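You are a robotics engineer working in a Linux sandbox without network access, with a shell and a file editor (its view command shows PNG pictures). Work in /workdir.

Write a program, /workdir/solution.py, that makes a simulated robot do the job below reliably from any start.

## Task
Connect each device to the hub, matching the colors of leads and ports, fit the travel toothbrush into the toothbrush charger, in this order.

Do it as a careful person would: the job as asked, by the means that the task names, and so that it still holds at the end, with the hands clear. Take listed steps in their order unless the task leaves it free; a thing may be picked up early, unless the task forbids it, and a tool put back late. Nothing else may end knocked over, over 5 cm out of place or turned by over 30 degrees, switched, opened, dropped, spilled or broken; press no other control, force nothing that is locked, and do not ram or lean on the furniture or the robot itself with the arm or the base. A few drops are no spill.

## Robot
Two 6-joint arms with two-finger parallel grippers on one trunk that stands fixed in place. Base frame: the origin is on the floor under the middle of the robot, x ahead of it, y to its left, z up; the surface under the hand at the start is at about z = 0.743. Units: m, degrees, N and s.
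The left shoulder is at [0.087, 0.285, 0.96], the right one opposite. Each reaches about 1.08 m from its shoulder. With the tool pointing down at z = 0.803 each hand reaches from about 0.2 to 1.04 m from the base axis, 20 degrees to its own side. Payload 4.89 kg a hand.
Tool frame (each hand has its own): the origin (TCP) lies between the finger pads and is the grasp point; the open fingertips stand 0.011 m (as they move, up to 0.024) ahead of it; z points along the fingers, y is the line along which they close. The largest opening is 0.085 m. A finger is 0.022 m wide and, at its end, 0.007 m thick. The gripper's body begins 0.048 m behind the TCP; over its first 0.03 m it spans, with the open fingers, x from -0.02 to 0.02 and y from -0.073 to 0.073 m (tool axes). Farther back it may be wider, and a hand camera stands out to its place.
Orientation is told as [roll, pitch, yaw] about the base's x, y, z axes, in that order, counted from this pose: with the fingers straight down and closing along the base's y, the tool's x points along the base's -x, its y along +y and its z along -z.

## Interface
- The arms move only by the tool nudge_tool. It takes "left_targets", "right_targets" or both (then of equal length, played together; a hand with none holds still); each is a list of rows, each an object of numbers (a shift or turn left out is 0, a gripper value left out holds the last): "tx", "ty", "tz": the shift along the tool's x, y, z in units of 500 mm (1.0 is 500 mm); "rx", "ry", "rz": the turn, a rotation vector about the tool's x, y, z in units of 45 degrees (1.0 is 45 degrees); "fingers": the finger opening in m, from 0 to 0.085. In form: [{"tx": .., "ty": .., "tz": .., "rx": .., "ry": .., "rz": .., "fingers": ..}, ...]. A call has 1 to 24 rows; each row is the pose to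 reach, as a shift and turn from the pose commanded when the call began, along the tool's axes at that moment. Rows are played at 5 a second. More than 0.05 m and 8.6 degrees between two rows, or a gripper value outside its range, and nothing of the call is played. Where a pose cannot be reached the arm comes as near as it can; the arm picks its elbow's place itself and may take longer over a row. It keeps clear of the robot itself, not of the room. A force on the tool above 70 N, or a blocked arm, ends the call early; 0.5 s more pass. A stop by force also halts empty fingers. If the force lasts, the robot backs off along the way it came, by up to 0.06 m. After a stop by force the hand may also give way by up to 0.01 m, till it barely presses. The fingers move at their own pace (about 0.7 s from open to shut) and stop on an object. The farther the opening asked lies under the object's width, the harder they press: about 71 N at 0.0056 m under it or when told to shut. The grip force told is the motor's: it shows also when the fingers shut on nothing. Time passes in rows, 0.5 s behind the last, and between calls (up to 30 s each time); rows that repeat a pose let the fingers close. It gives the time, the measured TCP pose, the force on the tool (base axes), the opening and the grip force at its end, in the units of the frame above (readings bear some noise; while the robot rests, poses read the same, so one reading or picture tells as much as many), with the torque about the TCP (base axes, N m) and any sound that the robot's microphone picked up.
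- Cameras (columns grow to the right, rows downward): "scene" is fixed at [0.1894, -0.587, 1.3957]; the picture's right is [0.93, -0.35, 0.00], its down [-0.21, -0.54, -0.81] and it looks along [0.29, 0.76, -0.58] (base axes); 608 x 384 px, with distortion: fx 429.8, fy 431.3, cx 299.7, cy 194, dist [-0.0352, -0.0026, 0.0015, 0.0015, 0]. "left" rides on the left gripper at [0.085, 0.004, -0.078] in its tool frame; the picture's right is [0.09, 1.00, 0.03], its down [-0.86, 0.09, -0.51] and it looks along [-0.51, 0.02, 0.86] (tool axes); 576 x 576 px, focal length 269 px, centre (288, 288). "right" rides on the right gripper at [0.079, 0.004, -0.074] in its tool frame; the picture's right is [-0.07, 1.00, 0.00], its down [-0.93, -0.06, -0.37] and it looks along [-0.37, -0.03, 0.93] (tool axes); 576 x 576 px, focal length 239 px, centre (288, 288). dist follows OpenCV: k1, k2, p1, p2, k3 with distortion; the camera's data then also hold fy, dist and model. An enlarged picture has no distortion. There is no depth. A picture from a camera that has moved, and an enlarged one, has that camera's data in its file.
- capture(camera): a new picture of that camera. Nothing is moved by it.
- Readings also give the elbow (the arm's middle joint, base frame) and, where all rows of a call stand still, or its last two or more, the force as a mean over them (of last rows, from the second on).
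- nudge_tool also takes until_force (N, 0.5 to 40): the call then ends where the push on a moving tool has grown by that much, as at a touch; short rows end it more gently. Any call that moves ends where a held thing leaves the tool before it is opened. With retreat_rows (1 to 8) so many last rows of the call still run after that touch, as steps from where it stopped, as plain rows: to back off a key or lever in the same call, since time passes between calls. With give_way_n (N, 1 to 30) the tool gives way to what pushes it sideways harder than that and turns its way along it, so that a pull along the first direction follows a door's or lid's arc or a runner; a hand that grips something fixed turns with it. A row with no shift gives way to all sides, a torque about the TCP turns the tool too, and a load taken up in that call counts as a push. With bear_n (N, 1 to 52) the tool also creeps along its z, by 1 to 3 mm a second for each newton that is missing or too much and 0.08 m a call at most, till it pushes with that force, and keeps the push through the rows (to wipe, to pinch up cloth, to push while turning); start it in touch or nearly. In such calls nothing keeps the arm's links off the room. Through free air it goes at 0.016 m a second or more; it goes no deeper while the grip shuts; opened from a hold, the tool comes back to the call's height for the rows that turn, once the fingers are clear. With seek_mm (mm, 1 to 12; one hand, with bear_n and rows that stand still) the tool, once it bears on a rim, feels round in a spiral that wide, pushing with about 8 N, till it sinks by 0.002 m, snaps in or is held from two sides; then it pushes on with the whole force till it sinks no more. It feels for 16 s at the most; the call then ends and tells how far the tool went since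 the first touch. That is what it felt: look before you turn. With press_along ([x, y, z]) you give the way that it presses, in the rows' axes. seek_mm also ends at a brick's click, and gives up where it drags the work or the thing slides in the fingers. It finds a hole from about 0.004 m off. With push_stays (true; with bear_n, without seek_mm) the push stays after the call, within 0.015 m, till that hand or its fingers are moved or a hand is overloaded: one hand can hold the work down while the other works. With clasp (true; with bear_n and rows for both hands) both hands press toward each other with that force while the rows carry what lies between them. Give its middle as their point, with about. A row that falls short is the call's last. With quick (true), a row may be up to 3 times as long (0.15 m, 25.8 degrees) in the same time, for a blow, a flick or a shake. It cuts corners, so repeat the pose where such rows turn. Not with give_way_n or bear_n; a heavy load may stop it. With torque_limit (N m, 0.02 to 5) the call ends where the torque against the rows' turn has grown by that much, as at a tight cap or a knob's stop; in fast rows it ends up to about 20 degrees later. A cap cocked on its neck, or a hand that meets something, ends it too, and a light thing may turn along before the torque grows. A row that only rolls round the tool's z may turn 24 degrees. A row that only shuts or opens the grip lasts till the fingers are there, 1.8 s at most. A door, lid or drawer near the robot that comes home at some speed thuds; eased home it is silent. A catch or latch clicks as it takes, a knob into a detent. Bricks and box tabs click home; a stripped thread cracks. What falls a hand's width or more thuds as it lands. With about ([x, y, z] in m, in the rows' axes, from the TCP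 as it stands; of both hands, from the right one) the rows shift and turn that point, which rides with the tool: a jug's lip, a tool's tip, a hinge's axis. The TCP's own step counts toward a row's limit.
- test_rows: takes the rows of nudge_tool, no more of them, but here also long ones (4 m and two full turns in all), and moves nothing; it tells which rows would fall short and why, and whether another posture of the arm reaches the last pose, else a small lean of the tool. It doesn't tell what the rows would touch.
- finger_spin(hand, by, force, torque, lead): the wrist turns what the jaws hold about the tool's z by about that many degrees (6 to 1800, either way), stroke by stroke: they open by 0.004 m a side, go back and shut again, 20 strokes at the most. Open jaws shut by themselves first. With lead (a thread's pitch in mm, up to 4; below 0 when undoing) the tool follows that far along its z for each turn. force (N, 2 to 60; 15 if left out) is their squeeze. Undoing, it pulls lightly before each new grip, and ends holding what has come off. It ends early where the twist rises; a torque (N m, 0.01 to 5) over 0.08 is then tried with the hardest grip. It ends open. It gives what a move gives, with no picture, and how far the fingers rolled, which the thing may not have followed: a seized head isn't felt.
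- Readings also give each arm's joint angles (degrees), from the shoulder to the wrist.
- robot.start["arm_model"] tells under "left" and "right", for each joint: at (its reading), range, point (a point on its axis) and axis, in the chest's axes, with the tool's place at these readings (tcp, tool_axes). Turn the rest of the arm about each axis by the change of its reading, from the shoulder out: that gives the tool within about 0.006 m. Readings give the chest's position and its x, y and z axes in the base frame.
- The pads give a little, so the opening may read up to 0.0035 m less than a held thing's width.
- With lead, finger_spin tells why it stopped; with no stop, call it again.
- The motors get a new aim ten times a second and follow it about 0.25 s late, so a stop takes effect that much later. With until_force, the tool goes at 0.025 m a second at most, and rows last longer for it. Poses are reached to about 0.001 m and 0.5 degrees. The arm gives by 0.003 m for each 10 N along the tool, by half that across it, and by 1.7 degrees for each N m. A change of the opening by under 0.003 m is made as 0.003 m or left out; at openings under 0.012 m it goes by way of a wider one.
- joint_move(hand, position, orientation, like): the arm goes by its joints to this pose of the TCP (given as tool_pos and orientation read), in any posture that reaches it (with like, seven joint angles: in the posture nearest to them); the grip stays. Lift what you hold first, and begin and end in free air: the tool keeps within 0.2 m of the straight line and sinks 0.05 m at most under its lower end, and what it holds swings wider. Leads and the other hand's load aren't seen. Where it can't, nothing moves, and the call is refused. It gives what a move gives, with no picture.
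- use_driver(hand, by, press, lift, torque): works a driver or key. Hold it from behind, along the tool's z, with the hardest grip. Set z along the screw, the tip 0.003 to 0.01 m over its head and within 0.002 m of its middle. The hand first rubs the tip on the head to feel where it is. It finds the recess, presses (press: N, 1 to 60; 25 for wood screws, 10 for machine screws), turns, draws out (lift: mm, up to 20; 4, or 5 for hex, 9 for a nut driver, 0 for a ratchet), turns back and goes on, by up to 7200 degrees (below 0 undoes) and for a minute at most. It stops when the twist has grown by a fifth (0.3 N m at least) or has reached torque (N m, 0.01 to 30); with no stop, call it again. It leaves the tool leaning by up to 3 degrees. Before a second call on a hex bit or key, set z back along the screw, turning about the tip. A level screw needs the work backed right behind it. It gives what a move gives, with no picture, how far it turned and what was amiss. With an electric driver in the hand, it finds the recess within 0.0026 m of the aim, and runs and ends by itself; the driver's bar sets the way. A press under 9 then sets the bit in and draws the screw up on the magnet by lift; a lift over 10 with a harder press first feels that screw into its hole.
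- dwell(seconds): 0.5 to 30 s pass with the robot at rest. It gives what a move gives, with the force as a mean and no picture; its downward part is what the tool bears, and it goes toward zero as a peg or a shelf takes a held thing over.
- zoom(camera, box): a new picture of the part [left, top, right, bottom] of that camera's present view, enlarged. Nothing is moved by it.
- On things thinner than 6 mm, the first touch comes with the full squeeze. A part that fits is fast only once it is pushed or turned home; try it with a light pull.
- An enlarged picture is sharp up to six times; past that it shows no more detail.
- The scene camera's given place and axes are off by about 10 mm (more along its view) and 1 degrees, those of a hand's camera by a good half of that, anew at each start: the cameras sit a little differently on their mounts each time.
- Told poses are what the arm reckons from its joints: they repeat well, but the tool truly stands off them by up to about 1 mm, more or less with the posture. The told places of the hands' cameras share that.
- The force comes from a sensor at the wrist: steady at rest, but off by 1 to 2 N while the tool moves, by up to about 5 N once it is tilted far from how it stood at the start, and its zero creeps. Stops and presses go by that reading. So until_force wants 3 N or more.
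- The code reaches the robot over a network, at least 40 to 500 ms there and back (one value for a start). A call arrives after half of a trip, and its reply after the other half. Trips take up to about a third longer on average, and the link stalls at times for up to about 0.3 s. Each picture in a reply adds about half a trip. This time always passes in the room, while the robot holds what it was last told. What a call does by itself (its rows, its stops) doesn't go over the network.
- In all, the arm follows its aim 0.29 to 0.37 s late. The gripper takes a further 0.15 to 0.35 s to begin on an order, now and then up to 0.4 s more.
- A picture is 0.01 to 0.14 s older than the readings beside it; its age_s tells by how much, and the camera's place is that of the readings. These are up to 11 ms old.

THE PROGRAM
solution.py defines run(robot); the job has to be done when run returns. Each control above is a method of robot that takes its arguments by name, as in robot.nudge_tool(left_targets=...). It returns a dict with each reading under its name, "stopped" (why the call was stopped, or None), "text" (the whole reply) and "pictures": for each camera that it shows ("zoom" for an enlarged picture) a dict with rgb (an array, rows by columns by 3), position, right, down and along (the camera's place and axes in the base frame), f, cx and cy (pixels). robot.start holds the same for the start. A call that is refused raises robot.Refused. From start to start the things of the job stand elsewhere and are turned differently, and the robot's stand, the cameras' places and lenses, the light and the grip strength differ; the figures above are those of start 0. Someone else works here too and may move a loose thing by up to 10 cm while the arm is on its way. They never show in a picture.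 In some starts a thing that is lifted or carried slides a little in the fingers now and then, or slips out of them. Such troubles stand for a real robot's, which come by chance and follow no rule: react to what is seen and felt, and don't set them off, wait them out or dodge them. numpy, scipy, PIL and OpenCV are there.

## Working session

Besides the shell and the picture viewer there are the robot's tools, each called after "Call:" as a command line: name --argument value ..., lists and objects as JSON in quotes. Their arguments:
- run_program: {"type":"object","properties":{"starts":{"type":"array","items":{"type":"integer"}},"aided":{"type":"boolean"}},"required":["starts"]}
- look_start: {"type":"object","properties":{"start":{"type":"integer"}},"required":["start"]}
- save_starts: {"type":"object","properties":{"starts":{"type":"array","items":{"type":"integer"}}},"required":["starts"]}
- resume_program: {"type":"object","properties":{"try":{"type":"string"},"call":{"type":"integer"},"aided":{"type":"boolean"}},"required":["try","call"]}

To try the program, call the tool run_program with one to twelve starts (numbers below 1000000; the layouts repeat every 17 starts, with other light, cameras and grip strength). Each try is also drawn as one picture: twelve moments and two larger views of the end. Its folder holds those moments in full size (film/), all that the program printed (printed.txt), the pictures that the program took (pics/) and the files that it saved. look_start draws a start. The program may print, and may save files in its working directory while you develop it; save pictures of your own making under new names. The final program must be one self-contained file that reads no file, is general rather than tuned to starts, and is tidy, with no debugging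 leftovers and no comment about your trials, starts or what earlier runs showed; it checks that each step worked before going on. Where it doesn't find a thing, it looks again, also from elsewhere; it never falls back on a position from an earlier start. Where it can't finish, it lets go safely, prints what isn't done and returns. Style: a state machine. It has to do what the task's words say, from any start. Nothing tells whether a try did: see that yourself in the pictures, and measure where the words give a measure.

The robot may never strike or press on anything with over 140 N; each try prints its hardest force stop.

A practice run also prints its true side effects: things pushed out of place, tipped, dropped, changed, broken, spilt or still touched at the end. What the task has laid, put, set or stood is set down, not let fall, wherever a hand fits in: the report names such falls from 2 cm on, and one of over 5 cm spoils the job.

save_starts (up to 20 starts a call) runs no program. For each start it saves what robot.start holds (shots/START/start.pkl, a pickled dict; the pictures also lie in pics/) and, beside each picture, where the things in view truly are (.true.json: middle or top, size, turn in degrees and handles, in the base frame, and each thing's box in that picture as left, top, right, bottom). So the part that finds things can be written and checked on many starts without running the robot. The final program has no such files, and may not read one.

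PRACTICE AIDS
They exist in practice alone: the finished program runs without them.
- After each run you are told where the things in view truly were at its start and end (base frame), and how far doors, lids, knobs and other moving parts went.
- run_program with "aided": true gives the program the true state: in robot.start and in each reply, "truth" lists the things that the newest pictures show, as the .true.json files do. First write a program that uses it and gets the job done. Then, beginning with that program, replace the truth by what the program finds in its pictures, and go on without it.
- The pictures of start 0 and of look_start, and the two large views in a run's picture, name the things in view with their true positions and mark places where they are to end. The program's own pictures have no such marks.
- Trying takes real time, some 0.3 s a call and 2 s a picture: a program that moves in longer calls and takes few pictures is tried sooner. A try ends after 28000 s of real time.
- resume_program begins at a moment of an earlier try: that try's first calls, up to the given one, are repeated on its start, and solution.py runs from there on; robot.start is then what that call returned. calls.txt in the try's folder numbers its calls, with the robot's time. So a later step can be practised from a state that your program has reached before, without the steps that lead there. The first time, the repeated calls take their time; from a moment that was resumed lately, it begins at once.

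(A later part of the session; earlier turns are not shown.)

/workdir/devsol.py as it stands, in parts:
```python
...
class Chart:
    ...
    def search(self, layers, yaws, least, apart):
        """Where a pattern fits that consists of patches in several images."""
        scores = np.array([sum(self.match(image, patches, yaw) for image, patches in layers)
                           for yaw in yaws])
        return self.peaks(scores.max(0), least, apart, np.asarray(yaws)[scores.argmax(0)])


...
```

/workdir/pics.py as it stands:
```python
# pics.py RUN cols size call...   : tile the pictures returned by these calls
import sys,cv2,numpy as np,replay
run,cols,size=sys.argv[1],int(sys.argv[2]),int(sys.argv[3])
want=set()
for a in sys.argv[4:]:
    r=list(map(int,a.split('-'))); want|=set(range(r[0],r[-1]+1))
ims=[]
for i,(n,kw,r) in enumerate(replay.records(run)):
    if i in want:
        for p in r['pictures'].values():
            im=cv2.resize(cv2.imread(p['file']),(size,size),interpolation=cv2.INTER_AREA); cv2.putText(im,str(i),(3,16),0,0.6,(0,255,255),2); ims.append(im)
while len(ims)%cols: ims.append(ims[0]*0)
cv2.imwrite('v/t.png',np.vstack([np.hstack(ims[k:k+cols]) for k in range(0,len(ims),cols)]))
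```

Call:
run_program --starts '[212,224,225,226,227,228,229,230,231,232,233,246]' --aided true

```text
start 212: the program ran to its end; ended at 1028 s after 371 calls; force stops 0; side effects: none; picture: runs/026_start212/film.png
truly, at the start (base frame, m): green lead middle [0.446, 0.148, 0.743]; green flat plug middle [0.571, 0.222, 0.746], turned -106.0 degrees; green round plug middle [0.547, 0.029, 0.746], turned -105.0 degrees; orange lead middle [0.316, -0.275, 0.736]; orange flat plug middle [0.354, -0.125, 0.746], turned -86.0 degrees; orange round plug middle [0.467, -0.414, 0.746], turned -118.0 degrees; blue lead middle [0.465, 0.037, 0.742]; blue flat plug middle [0.579, 0.125, 0.746], turned -106.0 degrees; blue round plug middle [0.562, -0.106, 0.746], turned -111.0 degrees; travel toothbrush middle [0.537, -0.35, 0.825], turned -104.0 degrees; toothbrush charger top [0.691, 0.102, 0.786], turned -95.0 degrees
truly, at the end (base frame, m): green lead middle [0.563, -0.023, 0.75]; green flat plug middle [0.631, -0.068, 0.764], turned -95.0 degrees; green round plug middle [0.644, 0.106, 0.765], turned -94.0 degrees; orange lead middle [0.538, 0.117, 0.756]; orange flat plug middle [0.635, -0.022, 0.764], turned -95.0 degrees; orange round plug middle [0.655, 0.236, 0.765], turned -95.0 degrees; blue lead middle [0.517, -0.14, 0.752]; blue flat plug middle [0.626, -0.113, 0.764], turned -98.0 degrees; blue round plug middle [0.613, -0.252, 0.765], turned -95.0 degrees; travel toothbrush middle [0.692, 0.101, 0.871], turned -146.0 degrees; toothbrush charger top [0.691, 0.102, 0.786], turned -95.0 degrees
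CARRY_PLUG: the thing was held up on its way

start 224: the program ran to its end; ended at 951 s after 322 calls; force stops 0; side effects: none; picture: runs/026_start224/film.png
truly, at the start (base frame, m): green lead middle [0.373, 0.365, 0.733]; green flat plug middle [0.487, 0.441, 0.737], turned -107.0 degrees; green round plug middle [0.481, 0.228, 0.737], turned -121.0 degrees; orange lead middle [0.342, 0.025, 0.734]; orange flat plug middle [0.475, 0.09, 0.737], turned -111.0 degrees; orange round plug middle [0.411, -0.14, 0.737], turned -140.0 degrees; blue lead middle [0.36, -0.017, 0.733]; blue flat plug middle [0.356, 0.179, 0.737], turned -6.0 degrees; blue round plug middle [0.474, -0.046, 0.737], turned -21.0 degrees; travel toothbrush middle [0.689, -0.238, 0.815], turned -97.0 degrees; toothbrush charger top [0.583, 0.244, 0.777], turned -88.0 degrees
truly, at the end (base frame, m): green lead middle [0.444, 0.172, 0.752]; green flat plug middle [0.541, 0.067, 0.757], turned -88.0 degrees; green round plug middle [0.535, 0.242, 0.755], turned -87.0 degrees; orange lead middle [0.436, 0.223, 0.749]; orange flat plug middle [0.539, 0.117, 0.756], turned 91.0 degrees; orange round plug middle [0.53, 0.372, 0.755], turned -87.0 degrees; blue lead middle [0.43, -0.053, 0.74]; blue flat plug middle [0.543, 0.017, 0.757], turned -87.0 degrees; blue round plug middle [0.551, -0.118, 0.755], turned -87.0 degrees; travel toothbrush middle [0.584, 0.244, 0.861], turned -112.0 degrees; toothbrush charger top [0.583, 0.244, 0.777], turned -88.0 degrees

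start 225: the program ran to its end; ended at 947 s after 355 calls; force stops 0; side effects: none; picture: runs/026_start225/film.png
truly, at the start (base frame, m): green lead middle [0.322, 0.315, 0.735]; green flat plug middle [0.478, 0.371, 0.741], turned -92.0 degrees; green round plug middle [0.394, 0.216, 0.741], turned -114.0 degrees; orange lead middle [0.419, -0.057, 0.737]; orange flat plug middle [0.568, -0.034, 0.742], turned -122.0 degrees; orange round plug middle [0.471, -0.197, 0.741], turned -121.0 degrees; blue lead middle [0.435, 0.071, 0.738]; blue flat plug middle [0.488, 0.213, 0.741], turned -59.0 degrees; blue round plug middle [0.584, 0.049, 0.741], turned -59.0 degrees; travel toothbrush middle [0.611, -0.127, 0.818], turned -74.0 degrees; toothbrush charger top [0.653, 0.332, 0.78], turned -87.0 degrees
truly, at the end (base frame, m): green lead middle [0.503, 0.209, 0.761]; green flat plug middle [0.611, 0.154, 0.762], turned -87.0 degrees; green round plug middle [0.606, 0.329, 0.76], turned -86.0 degrees; orange lead middle [0.5, 0.322, 0.761]; orange flat plug middle [0.608, 0.207, 0.762], turned -87.0 degrees; orange round plug middle [0.599, 0.459, 0.759], turned -86.0 degrees; blue lead middle [0.502, 0.027, 0.745]; blue flat plug middle [0.614, 0.101, 0.762], turned -87.0 degrees; blue round plug middle [0.627, -0.03, 0.759], turned -86.0 degrees; travel toothbrush middle [0.654, 0.332, 0.864], turned -73.0 degrees; toothbrush charger top [0.653, 0.332, 0.78], turned -87.0 degrees

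start 226: the program ran to its end; ended at 985 s after 367 calls; force stops 0; side effects: none; picture: runs/026_start226/film.png
truly, at the start (base frame, m): green lead middle [0.367, 0.184, 0.741]; green flat plug middle [0.501, 0.327, 0.748], turned -63.0 degrees; green round plug middle [0.437, 0.08, 0.748], turned -54.0 degrees; orange lead middle [0.534, -0.223, 0.744]; orange flat plug middle [0.582, -0.086, 0.748], turned -58.0 degrees; orange round plug middle [0.698, -0.268, 0.748], turned -83.0 degrees; blue lead middle [0.509, 0.176, 0.744]; blue flat plug middle [0.616, 0.205, 0.748], turned -94.0 degrees; blue round plug middle [0.621, 0.058, 0.748], turned -110.0 degrees; travel toothbrush middle [0.612, -0.36, 0.827], turned -86.0 degrees; toothbrush charger top [0.708, 0.167, 0.788], turned -96.0 degrees
truly, at the end (base frame, m): green lead middle [0.532, 0.096, 0.77]; green flat plug middle [0.637, -0.001, 0.769], turned -96.0 degrees; green round plug middle [0.66, 0.172, 0.767], turned -96.0 degrees; orange lead middle [0.55, 0.176, 0.758]; orange flat plug middle [0.643, 0.05, 0.768], turned 83.0 degrees; orange round plug middle [0.674, 0.301, 0.767], turned -96.0 degrees; blue lead middle [0.513, -0.083, 0.751]; blue flat plug middle [0.631, -0.053, 0.768], turned -96.0 degrees; blue round plug middle [0.619, -0.185, 0.767], turned -97.0 degrees; travel toothbrush middle [0.709, 0.167, 0.874], turned -86.0 degrees; toothbrush charger top [0.708, 0.167, 0.788], turned -96.0 degrees

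start 227: the program ran to its end; ended at 884 s after 325 calls; force stops 0; side effects: none; picture: runs/026_start227/film.png
truly, at the start (base frame, m): green lead middle [0.363, 0.318, 0.75]; green flat plug middle [0.498, 0.395, 0.754], turned -88.0 degrees; green round plug middle [0.454, 0.194, 0.754], turned -112.0 degrees; orange lead middle [0.299, -0.14, 0.747]; orange flat plug middle [0.381, 0.017, 0.754], turned -55.0 degrees; orange round plug middle [0.421, -0.203, 0.754], turned -70.0 degrees; blue lead middle [0.36, -0.043, 0.751]; blue flat plug middle [0.43, 0.098, 0.754], turned -52.0 degrees; blue round plug middle [0.501, -0.143, 0.754], turned -86.0 degrees; travel toothbrush middle [0.766, -0.231, 0.829], turned -112.0 degrees; toothbrush charger top [0.613, 0.184, 0.793], turned -84.0 degrees
truly, at the end (base frame, m): green lead middle [0.474, 0.055, 0.773]; green flat plug middle [0.585, 0.005, 0.773], turned -84.0 degrees; green round plug middle [0.567, 0.179, 0.772], turned -84.0 degrees; orange lead middle [0.462, 0.179, 0.767]; orange flat plug middle [0.58, 0.051, 0.772], turned -85.0 degrees; orange round plug middle [0.553, 0.308, 0.772], turned -84.0 degrees; blue lead middle [0.483, -0.114, 0.757]; blue flat plug middle [0.59, -0.042, 0.773], turned -84.0 degrees; blue round plug middle [0.606, -0.179, 0.772], turned -84.0 degrees; travel toothbrush middle [0.614, 0.184, 0.874], turned -172.0 degrees; toothbrush charger top [0.613, 0.184, 0.793], turned -84.0 degrees

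start 228: the program ran to its end; ended at 1024 s after 345 calls; force stops 0; side effects: none; picture: runs/026_start228/film.png
truly, at the start (base frame, m): green lead middle [0.516, 0.254, 0.735]; green flat plug middle [0.651, 0.276, 0.739], turned -121.0 degrees; green round plug middle [0.57, 0.102, 0.739], turned -117.0 degrees; orange lead middle [0.395, -0.259, 0.735]; orange flat plug middle [0.49, -0.273, 0.739], turned -151.0 degrees; orange round plug middle [0.47, -0.401, 0.739], turned -138.0 degrees; blue lead middle [0.501, -0.064, 0.735]; blue flat plug middle [0.561, 0.069, 0.739], turned -64.0 degrees; blue round plug middle [0.65, -0.181, 0.739], turned -107.0 degrees; travel toothbrush middle [0.744, -0.375, 0.819], turned -100.0 degrees; toothbrush charger top [0.704, 0.087, 0.78], turned -96.0 degrees
truly, at the end (base frame, m): green lead middle [0.565, -0.028, 0.744]; green flat plug middle [0.638, -0.082, 0.758], turned -96.0 degrees; green round plug middle [0.655, 0.092, 0.758], turned -95.0 degrees; orange lead middle [0.551, 0.107, 0.755]; orange flat plug middle [0.643, -0.034, 0.757], turned -97.0 degrees; orange round plug middle [0.669, 0.221, 0.758], turned -96.0 degrees; blue lead middle [0.517, -0.167, 0.741]; blue flat plug middle [0.632, -0.13, 0.757], turned -97.0 degrees; blue round plug middle [0.618, -0.266, 0.758], turned -96.0 degrees; travel toothbrush middle [0.705, 0.087, 0.866], turned -145.0 degrees; toothbrush charger top [0.704, 0.087, 0.78], turned -96.0 degrees

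start 229: the program ran to its end; ended at 1103 s after 394 calls; force stops 0; side effects: none; picture: runs/026_start229/film.png
truly, at the start (base frame, m): green lead middle [0.446, 0.148, 0.743]; green flat plug middle [0.57, 0.222, 0.746], turned -107.0 degrees; green round plug middle [0.547, 0.028, 0.746], turned -106.0 degrees; orange lead middle [0.317, -0.273, 0.737]; orange flat plug middle [0.353, -0.124, 0.746], turned -88.0 degrees; orange round plug middle [0.468, -0.416, 0.746], turned -122.0 degrees; blue lead middle [0.464, 0.037, 0.742]; blue flat plug middle [0.578, 0.124, 0.746], turned -106.0 degrees; blue round plug middle [0.562, -0.106, 0.746], turned -111.0 degrees; travel toothbrush middle [0.537, -0.35, 0.825], turned -104.0 degrees; toothbrush charger top [0.691, 0.102, 0.786], turned -95.0 degrees
truly, at the end (base frame, m): green lead middle [0.561, -0.02, 0.749]; green flat plug middle [0.631, -0.068, 0.764], turned -96.0 degrees; green round plug middle [0.643, 0.106, 0.765], turned -94.0 degrees; orange lead middle [0.538, 0.11, 0.76]; orange flat plug middle [0.634, -0.021, 0.764], turned -97.0 degrees; orange round plug middle [0.655, 0.236, 0.766], turned -95.0 degrees; blue lead middle [0.517, -0.137, 0.749]; blue flat plug middle [0.627, -0.114, 0.764], turned -95.0 degrees; blue round plug middle [0.613, -0.252, 0.765], turned -96.0 degrees; travel toothbrush middle [0.69, 0.102, 0.871], turned -105.0 degrees; toothbrush charger top [0.691, 0.102, 0.786], turned -95.0 degrees
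PUSH_PLUG: the blue flat plug does not sit right in its port

start 230: the program ran to its end; ended at 1071 s after 376 calls; force stops 0; side effects: none; picture: runs/026_start230/film.png
truly, at the start (base frame, m): green lead middle [0.457, 0.155, 0.736]; green flat plug middle [0.521, 0.268, 0.74], turned -65.0 degrees; green round plug middle [0.608, 0.145, 0.74], turned -63.0 degrees; orange lead middle [0.301, -0.156, 0.732]; orange flat plug middle [0.428, -0.023, 0.74], turned -55.0 degrees; orange round plug middle [0.389, -0.249, 0.74], turned -74.0 degrees; blue lead middle [0.385, -0.05, 0.736]; blue flat plug middle [0.52, 0.04, 0.74], turned -88.0 degrees; blue round plug middle [0.463, -0.08, 0.74], turned -48.0 degrees; travel toothbrush middle [0.725, -0.361, 0.818], turned -94.0 degrees; toothbrush charger top [0.677, 0.09, 0.78], turned -95.0 degrees
truly, at the end (base frame, m): green lead middle [0.513, -0.008, 0.76]; green flat plug middle [0.612, -0.079, 0.76], turned -96.0 degrees; green round plug middle [0.63, 0.095, 0.759], turned -95.0 degrees; orange lead middle [0.526, 0.12, 0.754]; orange flat plug middle [0.616, -0.03, 0.76], turned -96.0 degrees; orange round plug middle [0.642, 0.225, 0.759], turned -96.0 degrees; blue lead middle [0.485, -0.181, 0.744]; blue flat plug middle [0.607, -0.128, 0.76], turned -96.0 degrees; blue round plug middle [0.595, -0.263, 0.759], turned -95.0 degrees; travel toothbrush middle [0.677, 0.09, 0.865], turned -154.0 degrees; toothbrush charger top [0.677, 0.09, 0.78], turned -95.0 degrees
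CARRY_PLUG: the thing was held up on its way

start 231: the program ran to its end; ended at 947 s after 346 calls; force stops 0; side effects: none; picture: runs/026_start231/film.png
truly, at the start (base frame, m): green lead middle [0.408, 0.145, 0.74]; green flat plug middle [0.482, 0.271, 0.744], turned -91.0 degrees; green round plug middle [0.549, 0.084, 0.744], turned -59.0 degrees; orange lead middle [0.454, -0.31, 0.74]; orange flat plug middle [0.556, -0.21, 0.744], turned -78.0 degrees; orange round plug middle [0.583, -0.346, 0.744], turned -69.0 degrees; blue lead middle [0.431, -0.107, 0.74]; blue flat plug middle [0.511, -0.022, 0.744], turned -83.0 degrees; blue round plug middle [0.573, -0.099, 0.744], turned -61.0 degrees; travel toothbrush middle [0.572, -0.272, 0.824], turned -98.0 degrees; toothbrush charger top [0.668, 0.131, 0.785], turned -94.0 degrees
truly, at the end (base frame, m): green lead middle [0.522, 0.013, 0.748]; green flat plug middle [0.602, -0.039, 0.765], turned -95.0 degrees; green round plug middle [0.619, 0.135, 0.763], turned -94.0 degrees; orange lead middle [0.509, 0.153, 0.756]; orange flat plug middle [0.606, 0.014, 0.765], turned -95.0 degrees; orange round plug middle [0.628, 0.265, 0.763], turned -94.0 degrees; blue lead middle [0.475, -0.153, 0.748]; blue flat plug middle [0.598, -0.092, 0.765], turned -94.0 degrees; blue round plug middle [0.593, -0.224, 0.763], turned -94.0 degrees; travel toothbrush middle [0.669, 0.132, 0.871], turned -74.0 degrees; toothbrush charger top [0.668, 0.131, 0.785], turned -94.0 degrees

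start 232: the program ran to its end; ended at 891 s after 356 calls; force stops 0; side effects: none; picture: runs/026_start232/film.png
truly, at the start (base frame, m): green lead middle [0.372, 0.308, 0.737]; green flat plug middle [0.509, 0.385, 0.741], turned -90.0 degrees; green round plug middle [0.463, 0.2, 0.741], turned -126.0 degrees; orange lead middle [0.321, -0.128, 0.737]; orange flat plug middle [0.451, -0.019, 0.741], turned -114.0 degrees; orange round plug middle [0.402, -0.254, 0.741], turned -71.0 degrees; blue lead middle [0.392, -0.006, 0.737]; blue flat plug middle [0.523, 0.113, 0.741], turned -58.0 degrees; blue round plug middle [0.486, -0.098, 0.741], turned -82.0 degrees; travel toothbrush middle [0.521, -0.324, 0.82], turned -94.0 degrees; toothbrush charger top [0.648, 0.145, 0.781], turned -94.0 degrees
truly, at the end (base frame, m): green lead middle [0.504, 0.033, 0.745]; green flat plug middle [0.584, -0.026, 0.761], turned -94.0 degrees; green round plug middle [0.599, 0.149, 0.76], turned -94.0 degrees; orange lead middle [0.493, 0.171, 0.753]; orange flat plug middle [0.587, 0.026, 0.761], turned 85.0 degrees; orange round plug middle [0.609, 0.278, 0.76], turned -94.0 degrees; blue lead middle [0.462, -0.119, 0.744]; blue flat plug middle [0.58, -0.077, 0.761], turned -95.0 degrees; blue round plug middle [0.572, -0.21, 0.76], turned -95.0 degrees; travel toothbrush middle [0.648, 0.145, 0.867], turned -90.0 degrees; toothbrush charger top [0.648, 0.145, 0.781], turned -94.0 degrees

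start 233: the program ran to its end; ended at 1037 s after 398 calls; force stops 0; side effects: none; picture: runs/026_start233/film.png
truly, at the start (base frame, m): green lead middle [0.411, 0.215, 0.752]; green flat plug middle [0.409, 0.375, 0.755], turned -28.0 degrees; green round plug middle [0.591, 0.184, 0.755], turned -78.0 degrees; orange lead middle [0.577, -0.145, 0.751]; orange flat plug middle [0.641, 0.021, 0.755], turned -48.0 degrees; orange round plug middle [0.714, -0.221, 0.755], turned -78.0 degrees; blue lead middle [0.399, 0.239, 0.751]; blue flat plug middle [0.551, 0.315, 0.755], turned -113.0 degrees; blue round plug middle [0.444, 0.074, 0.755], turned -108.0 degrees; travel toothbrush middle [0.644, -0.069, 0.839], turned -66.0 degrees; toothbrush charger top [0.671, 0.348, 0.798], turned -86.0 degrees
truly, at the end (base frame, m): green lead middle [0.551, 0.209, 0.762]; green flat plug middle [0.636, 0.171, 0.774], turned -87.0 degrees; green round plug middle [0.62, 0.344, 0.775], turned -85.0 degrees; orange lead middle [0.513, 0.338, 0.767]; orange flat plug middle [0.632, 0.219, 0.774], turned -87.0 degrees; orange round plug middle [0.61, 0.474, 0.775], turned -86.0 degrees; blue lead middle [0.526, 0.067, 0.758]; blue flat plug middle [0.64, 0.122, 0.774], turned -87.0 degrees; blue round plug middle [0.648, -0.014, 0.776], turned -86.0 degrees; travel toothbrush middle [0.672, 0.348, 0.889], turned -72.0 degrees; toothbrush charger top [0.671, 0.348, 0.798], turned -86.0 degrees
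CARRY_PLUG: the thing was held up on its way
LAY_PLUG: the thing was held up on its way

start 246: the program ran to its end; ended at 1911 s after 641 calls; force stops 0; side effects: none; picture: runs/026_start246/film.png
truly, at the start (base frame, m): green lead middle [0.446, 0.148, 0.743]; green flat plug middle [0.571, 0.222, 0.746], turned -107.0 degrees; green round plug middle [0.547, 0.029, 0.746], turned -105.0 degrees; orange lead middle [0.316, -0.274, 0.736]; orange flat plug middle [0.354, -0.125, 0.746], turned -87.0 degrees; orange round plug middle [0.468, -0.415, 0.746], turned -120.0 degrees; blue lead middle [0.464, 0.037, 0.742]; blue flat plug middle [0.578, 0.124, 0.746], turned -106.0 degrees; blue round plug middle [0.562, -0.106, 0.746], turned -111.0 degrees; travel toothbrush middle [0.537, -0.35, 0.825], turned -104.0 degrees; toothbrush charger top [0.691, 0.102, 0.786], turned -95.0 degrees
truly, at the end (base frame, m): green lead middle [0.545, 0.02, 0.752]; green flat plug middle [0.631, -0.068, 0.764], turned -96.0 degrees; green round plug middle [0.644, 0.107, 0.766], turned -95.0 degrees; orange lead middle [0.544, 0.116, 0.759]; orange flat plug middle [0.634, -0.021, 0.764], turned -99.0 degrees; orange round plug middle [0.655, 0.236, 0.765], turned -94.0 degrees; blue lead middle [0.528, -0.133, 0.772]; blue flat plug middle [0.627, -0.114, 0.764], turned -95.0 degrees; blue round plug middle [0.613, -0.252, 0.765], turned -96.0 degrees; travel toothbrush middle [0.692, 0.103, 0.871], turned -104.0 degrees; toothbrush charger top [0.691, 0.102, 0.786], turned -95.0 degrees
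LAY_PLUG: the thing was held up on its way
LAY_PLUG: the thing was held up on its way
LAY_PLUG: the thing was held up on its way
PICK_PLUG: the fingers did not close on the thing alone
CARRY_PLUG: the thing was held up on its way
LAY_PLUG: the thing was held up on its way
PICK_PLUG: the green round plug is not where it was seen
LAY_PLUG: the thing was held up on its way
LAY_PLUG: the thing was held up on its way
CARRY_PLUG: the thing was held up on its way
CHECK_PORTS: the blue flat plug has come out of its port
```

```bash
cd /workdir && ./lg 026_start246 100 999 'survey|brush|hover|across|pushed|regauge|== |stopped|carry route|inspect' | awk '!(/ port /) || ++n<=5' | cut -c1-135; grep -h "ranks" runs/026_start246/log.txt | head -3 | cut -c1-220
```

```text
[115] grip right [-10.1,0.0,21.7] [-0.0,24.9,-0.0] open 0.02437 run 0 direct True cost 0 gap 0.06952
[127]    >> heard: snap
[133] port (blue round) [-0.4,0.1,0.0] [-0.1,0.3,-0.2] 0.9536 home ERR [1.3,0.3,-1.9] 0 tilt 89
[144] grip right [-10.1,0.0,21.9] [-0.0,25.0,0.0] open 0.02757 run 0 direct True cost 0 gap 0.06949
[156]    >> heard: snap
[162] port (blue flat) [0.1,0.5,-0.1] [-0.1,0.5,-0.1] 0.9602 home ERR [0.7,0.6,-1.5] 0 tilt 88
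[173] grip left [-40.3,0.0,24.0] [-0.0,25.0,0.0] open 0.02446 run -0.01796 direct False cost 14.87 gap 0.1099
[180]    >> heard: pop
[181] !! SETBACK LAY_PLUG the thing was held up on its way
[198] grip right [-10.0,0.0,22.0] [-0.0,24.7,-0.0] open 0.02756 run 0 direct True cost 0 gap 0.01384
[210]    >> heard: snap
[216] port (blue flat) [0.1,0.3,-0.1] [-0.2,0.0,-0.2] 0.9471 home ERR [0.7,0.6,-1.5] 0 tilt 88
[227] grip left [-40.1,-0.0,21.8] [0.2,24.8,0.0] open 0.02444 run -0.034 direct False cost 17.5 gap 0.1056
[235] !! SETBACK LAY_PLUG the thing was held up on its way
[238] !! SETBACK LAY_PLUG the thing was held up on its way
[260] grip right [-6.2,0.0,21.8] [-0.0,15.0,0.0] open 0.02768 run 0 direct True cost 1 gap 0.001851
[272]    >> heard: snap
[278] port (orange flat) [0.2,0.3,-0.0] [-0.3,0.3,-0.0] 0.9009 home ERR [0.6,0.8,-0.5] 0
[289] grip right [-49.5,38.3,21.9] [-67.2,24.9,-0.2] open 0.02447 run -0.006942 direct False cost 23.5 gap 0.04999
[295] closed 0 for 0.004 force [1.3,-0.4,1.1] [-0.3,0.3,0.2] [0.2,-0.3,0.2]
[296] !! SETBACK PICK_PLUG the fingers did not close on the thing alone
[314] grip left [-10.1,0.0,21.7] [-0.0,24.8,-0.0] open 0.02444 run 0 direct True cost 22.94 gap 0.04317
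[322] !! SETBACK CARRY_PLUG the thing was held up on its way
[325] !! SETBACK LAY_PLUG the thing was held up on its way
[349] grip left [-10.1,-0.0,21.6] [0.0,25.0,-0.0] open 0.02457 run 0 direct True cost 0 gap 0.1033
[363]    >> heard: snap
[369] port (orange round) [0.0,-0.2,0.1] [0.1,0.2,0.6] 0.9407 home ERR [0.5,0.7,-0.7] 0 tilt 91
[381] !! SETBACK PICK_PLUG the green round plug is not where it was seen
[399] grip right [-40.1,-0.1,21.4] [0.8,25.0,-0.0] open 0.02448 run -0.03399 direct False cost 22.9 gap 0.1066
[408] !! SETBACK LAY_PLUG the thing was held up on its way
[411] !! SETBACK LAY_PLUG the thing was held up on its way
[432] grip left [-40.1,-0.6,21.8] [3.2,25.0,-0.0] open 0.0276 run -0.03395 direct False cost 19.02 gap 0.105
[455] grip left [-10.1,-0.0,22.5] [0.0,25.0,-0.0] open 0.02164 run 0 direct True cost 1 gap 0.08733
[467]    >> heard: snap
[484] grip left [-10.1,-0.0,21.8] [0.0,25.0,-0.0] open 0.02445 run -0.034 direct True cost 21.78 gap 0.08789
[492] !! SETBACK CARRY_PLUG the thing was held up on its way
[509] grip right [-10.1,-0.0,21.2] [0.0,25.0,-0.0] open 0.02448 run 0 direct True cost 2 gap 0.07107
[522]    >> heard: snap
[544] !! SETBACK CHECK_PORTS the blue flat plug has come out of its port
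[561] grip right [-10.1,-0.0,21.9] [0.0,25.0,-0.0] open 0.02758 run 0 direct True cost 0 gap 0.009826
[567]    >> heard: pop
[574]    >> heard: snap
[598] grip right [-8.7,0.0,6.8] [0.0,52.0,0.0] open 0.05523 run 0 direct True cost 0 gap 0.01383
[610]    lowered [-0.2759,-0.1181,0.0419] [1.6,-1.2,3.7]
[641] cpu 175.7
[109 244s] ranks {(orange flat): 3.259, (orange round): 5.472, (green flat): 1.257, (green round): 1.031, (blue flat): 0.8738, (blue round): 0.07095}
[138 337s] ranks {(orange flat): 3.103, (orange round): 5.47, (green flat): 1.327, (green round): 0.8883, (blue flat): 0.05003}
[167 433s] ranks {(orange flat): 1.043, (orange round): 4.762, (green flat): 0.8283, (green round): 0.4068}
```

```bash
cd /workdir && python3 pics.py 026_start246 5 350 $(grep " survey " runs/026_start246/log.txt | awk '{print substr($1,2)-3}' | sed -n 2,16p | tr '\n' ' ')
```

```text
(no output)
```

View /workdir/v/t.png

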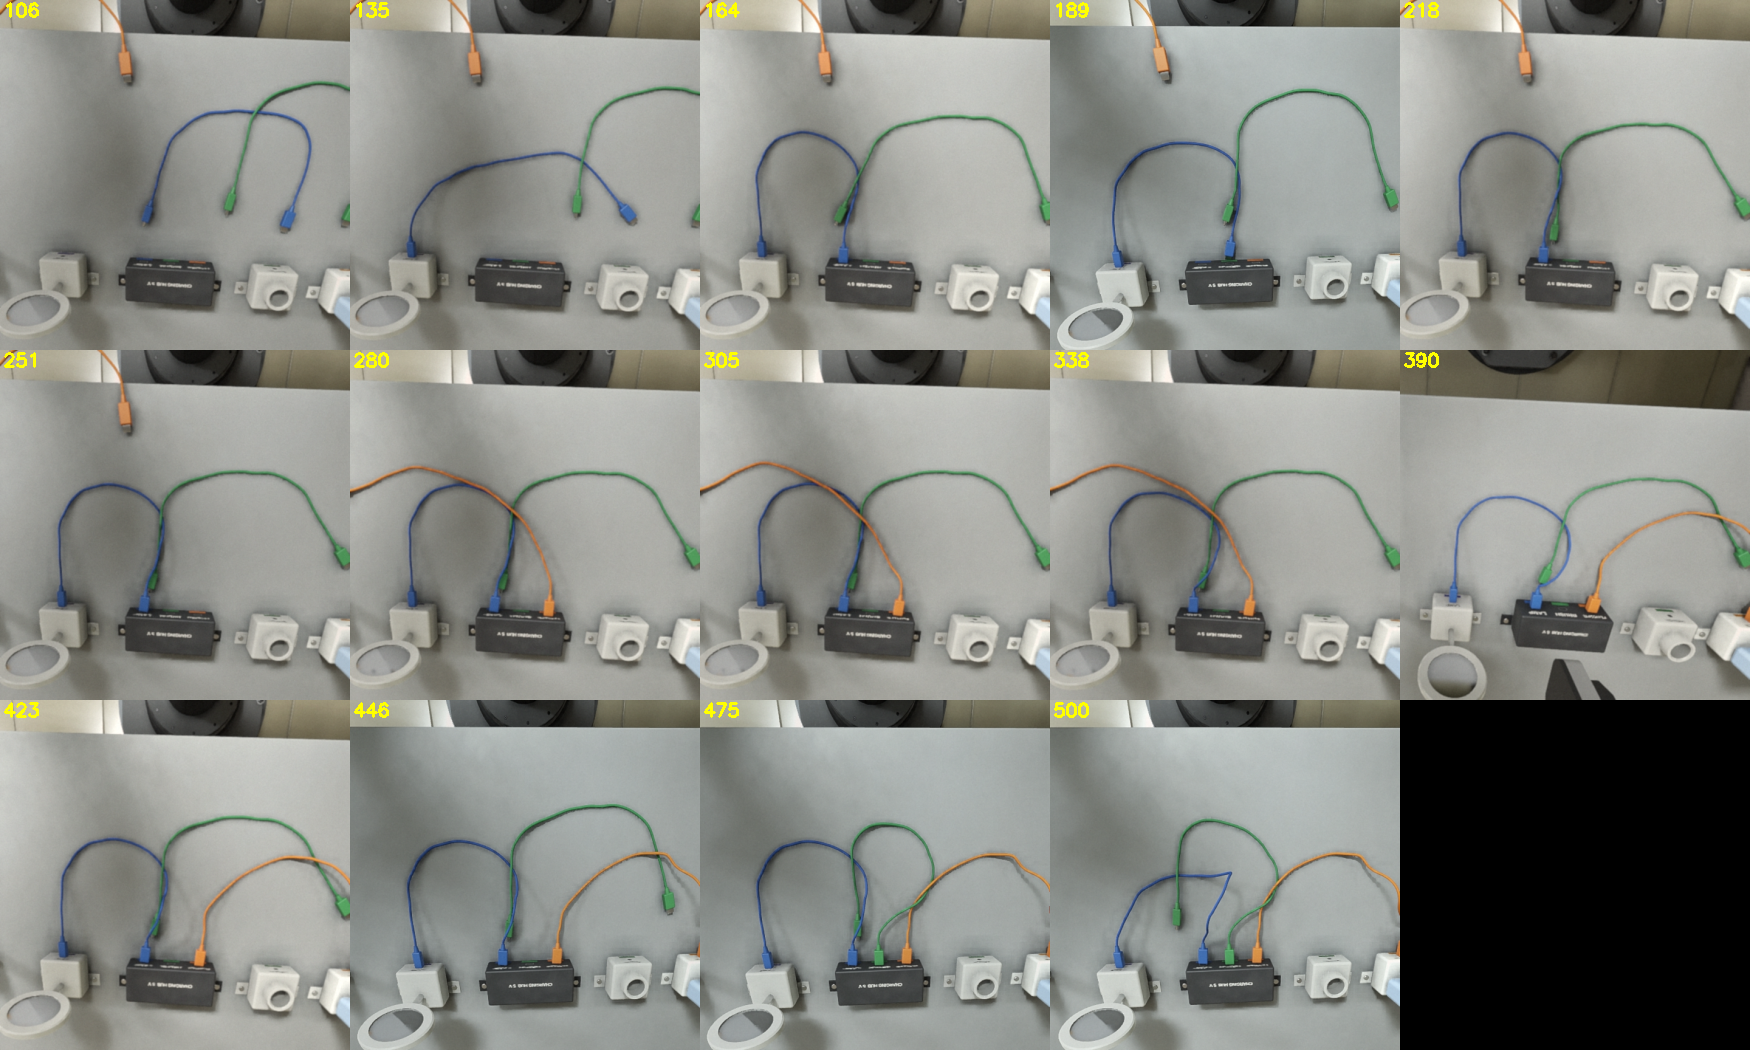

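```bash
cd /workdir && cat > t22.py <<'E'
import glob,re,numpy as np
rows=[]
for f in sorted(glob.glob('runs/0[12]*/log.txt')):
    if f[5:8] not in('016','019','021','022','026'): continue
    cur=None; key=None
    for l in open(f):
        if '== PICK_' in l: key=re.sub(r'.*PICK_','',l).strip(); cur=None
        m=re.search(r'^\[(\d+).* grip \w+ \[([-\d.]+).*run ([-\d.e]+) direct (\w+) cost ([\d.e-]+)',l)
        if m and 'PLUG' in key and '90.0]' not in l: cur=[f[5:8]+f[14:-8],int(m[1]),float(m[2]),round(float(m[3]),3),m[4][0],float(m[5]),'']; rows.append(cur)
        if 'SETBACK' in l and cur and not cur[-1] and ('held up' in l or 'fingers' in l): cur[-1]=l.split('PLUG')[-1].strip()[10:24]
c=np.array([r[5] for r in rows]); b=np.array([bool(r[6]) for r in rows])
for lo,hi in((0,2.5),(2.5,5),(5,8),(8,11),(11,14),(14,99)): print(lo,hi,((c>=lo)&(c<hi)).sum(),b[(c>=lo)&(c<hi)].sum())
for r in rows:
    if r[5]>9 or r[6] and r[0][:3]=='026': print(r)
E
python3 t22.py
```

```text
0 2.5 278 4
2.5 5 23 6
5 8 22 5
8 11 5 0
11 14 7 1
14 99 16 9
['01628', 240, -7.3, -0.018, 'T', 17.8, 'was held up on']
['01628', 272, -13.3, -0.034, 'T', 22.52, '']
['01631', 143, 8.3, 0.0, 'F', 11.0, '']
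['01925', 209, -21.4, -0.034, 'T', 11.66, 'was held up on']
['01931', 173, 8.2, 0.0, 'F', 11.0, '']
['01938', 447, -18.1, 0.0, 'T', 11.41, '']
['01942', 277, 0.7, 0.036, 'T', 18.52, '']
['01943', 570, -18.4, 0.0, 'T', 11.17, '']
['021202', 156, -118.0, 0.0, 'F', 22.0, '']
['021204', 188, -112.6, 0.0, 'F', 23.27, '']
['021205', 188, -116.7, 0.0, 'F', 22.0, 's did not clos']
['021209', 93, -24.1, 0.0, 'F', 10.0, '']
['021209', 125, -40.1, 0.0, 'F', 10.0, '']
['021209', 150, -115.8, 0.0, 'F', 22.0, '']
['022218', 146, 8.2, 0.0, 'F', 11.0, '']
['022221', 181, -10.1, 0.0, 'T', 20.22, '']
['026212', 174, -10.1, 0.0, 'T', 17.05, 'was held up on']
['026226', 93, -36.1, 0.0, 'F', 11.0, '']
['026228', 121, -40.1, 0.0, 'F', 10.0, '']
['026230', 234, -13.1, -0.034, 'T', 3.701, 'was held up on']
['026231', 265, -10.2, -0.034, 'T', 9.931, '']
['026233', 215, -13.1, 0.0, 'T', 1.5, 'was held up on']
['026246', 173, -40.3, -0.018, 'F', 14.87, 'was held up on']
['026246', 227, -40.1, -0.034, 'F', 17.5, 'was held up on']
['026246', 289, -49.5, -0.007, 'F', 23.5, 's did not clos']
['026246', 314, -10.1, 0.0, 'T', 22.94, 'was held up on']
['026246', 399, -40.1, -0.034, 'F', 22.9, 'was held up on']
['026246', 432, -40.1, -0.034, 'F', 19.02, '']
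['026246', 484, -10.1, -0.034, 'T', 21.78, 'was held up on']
```

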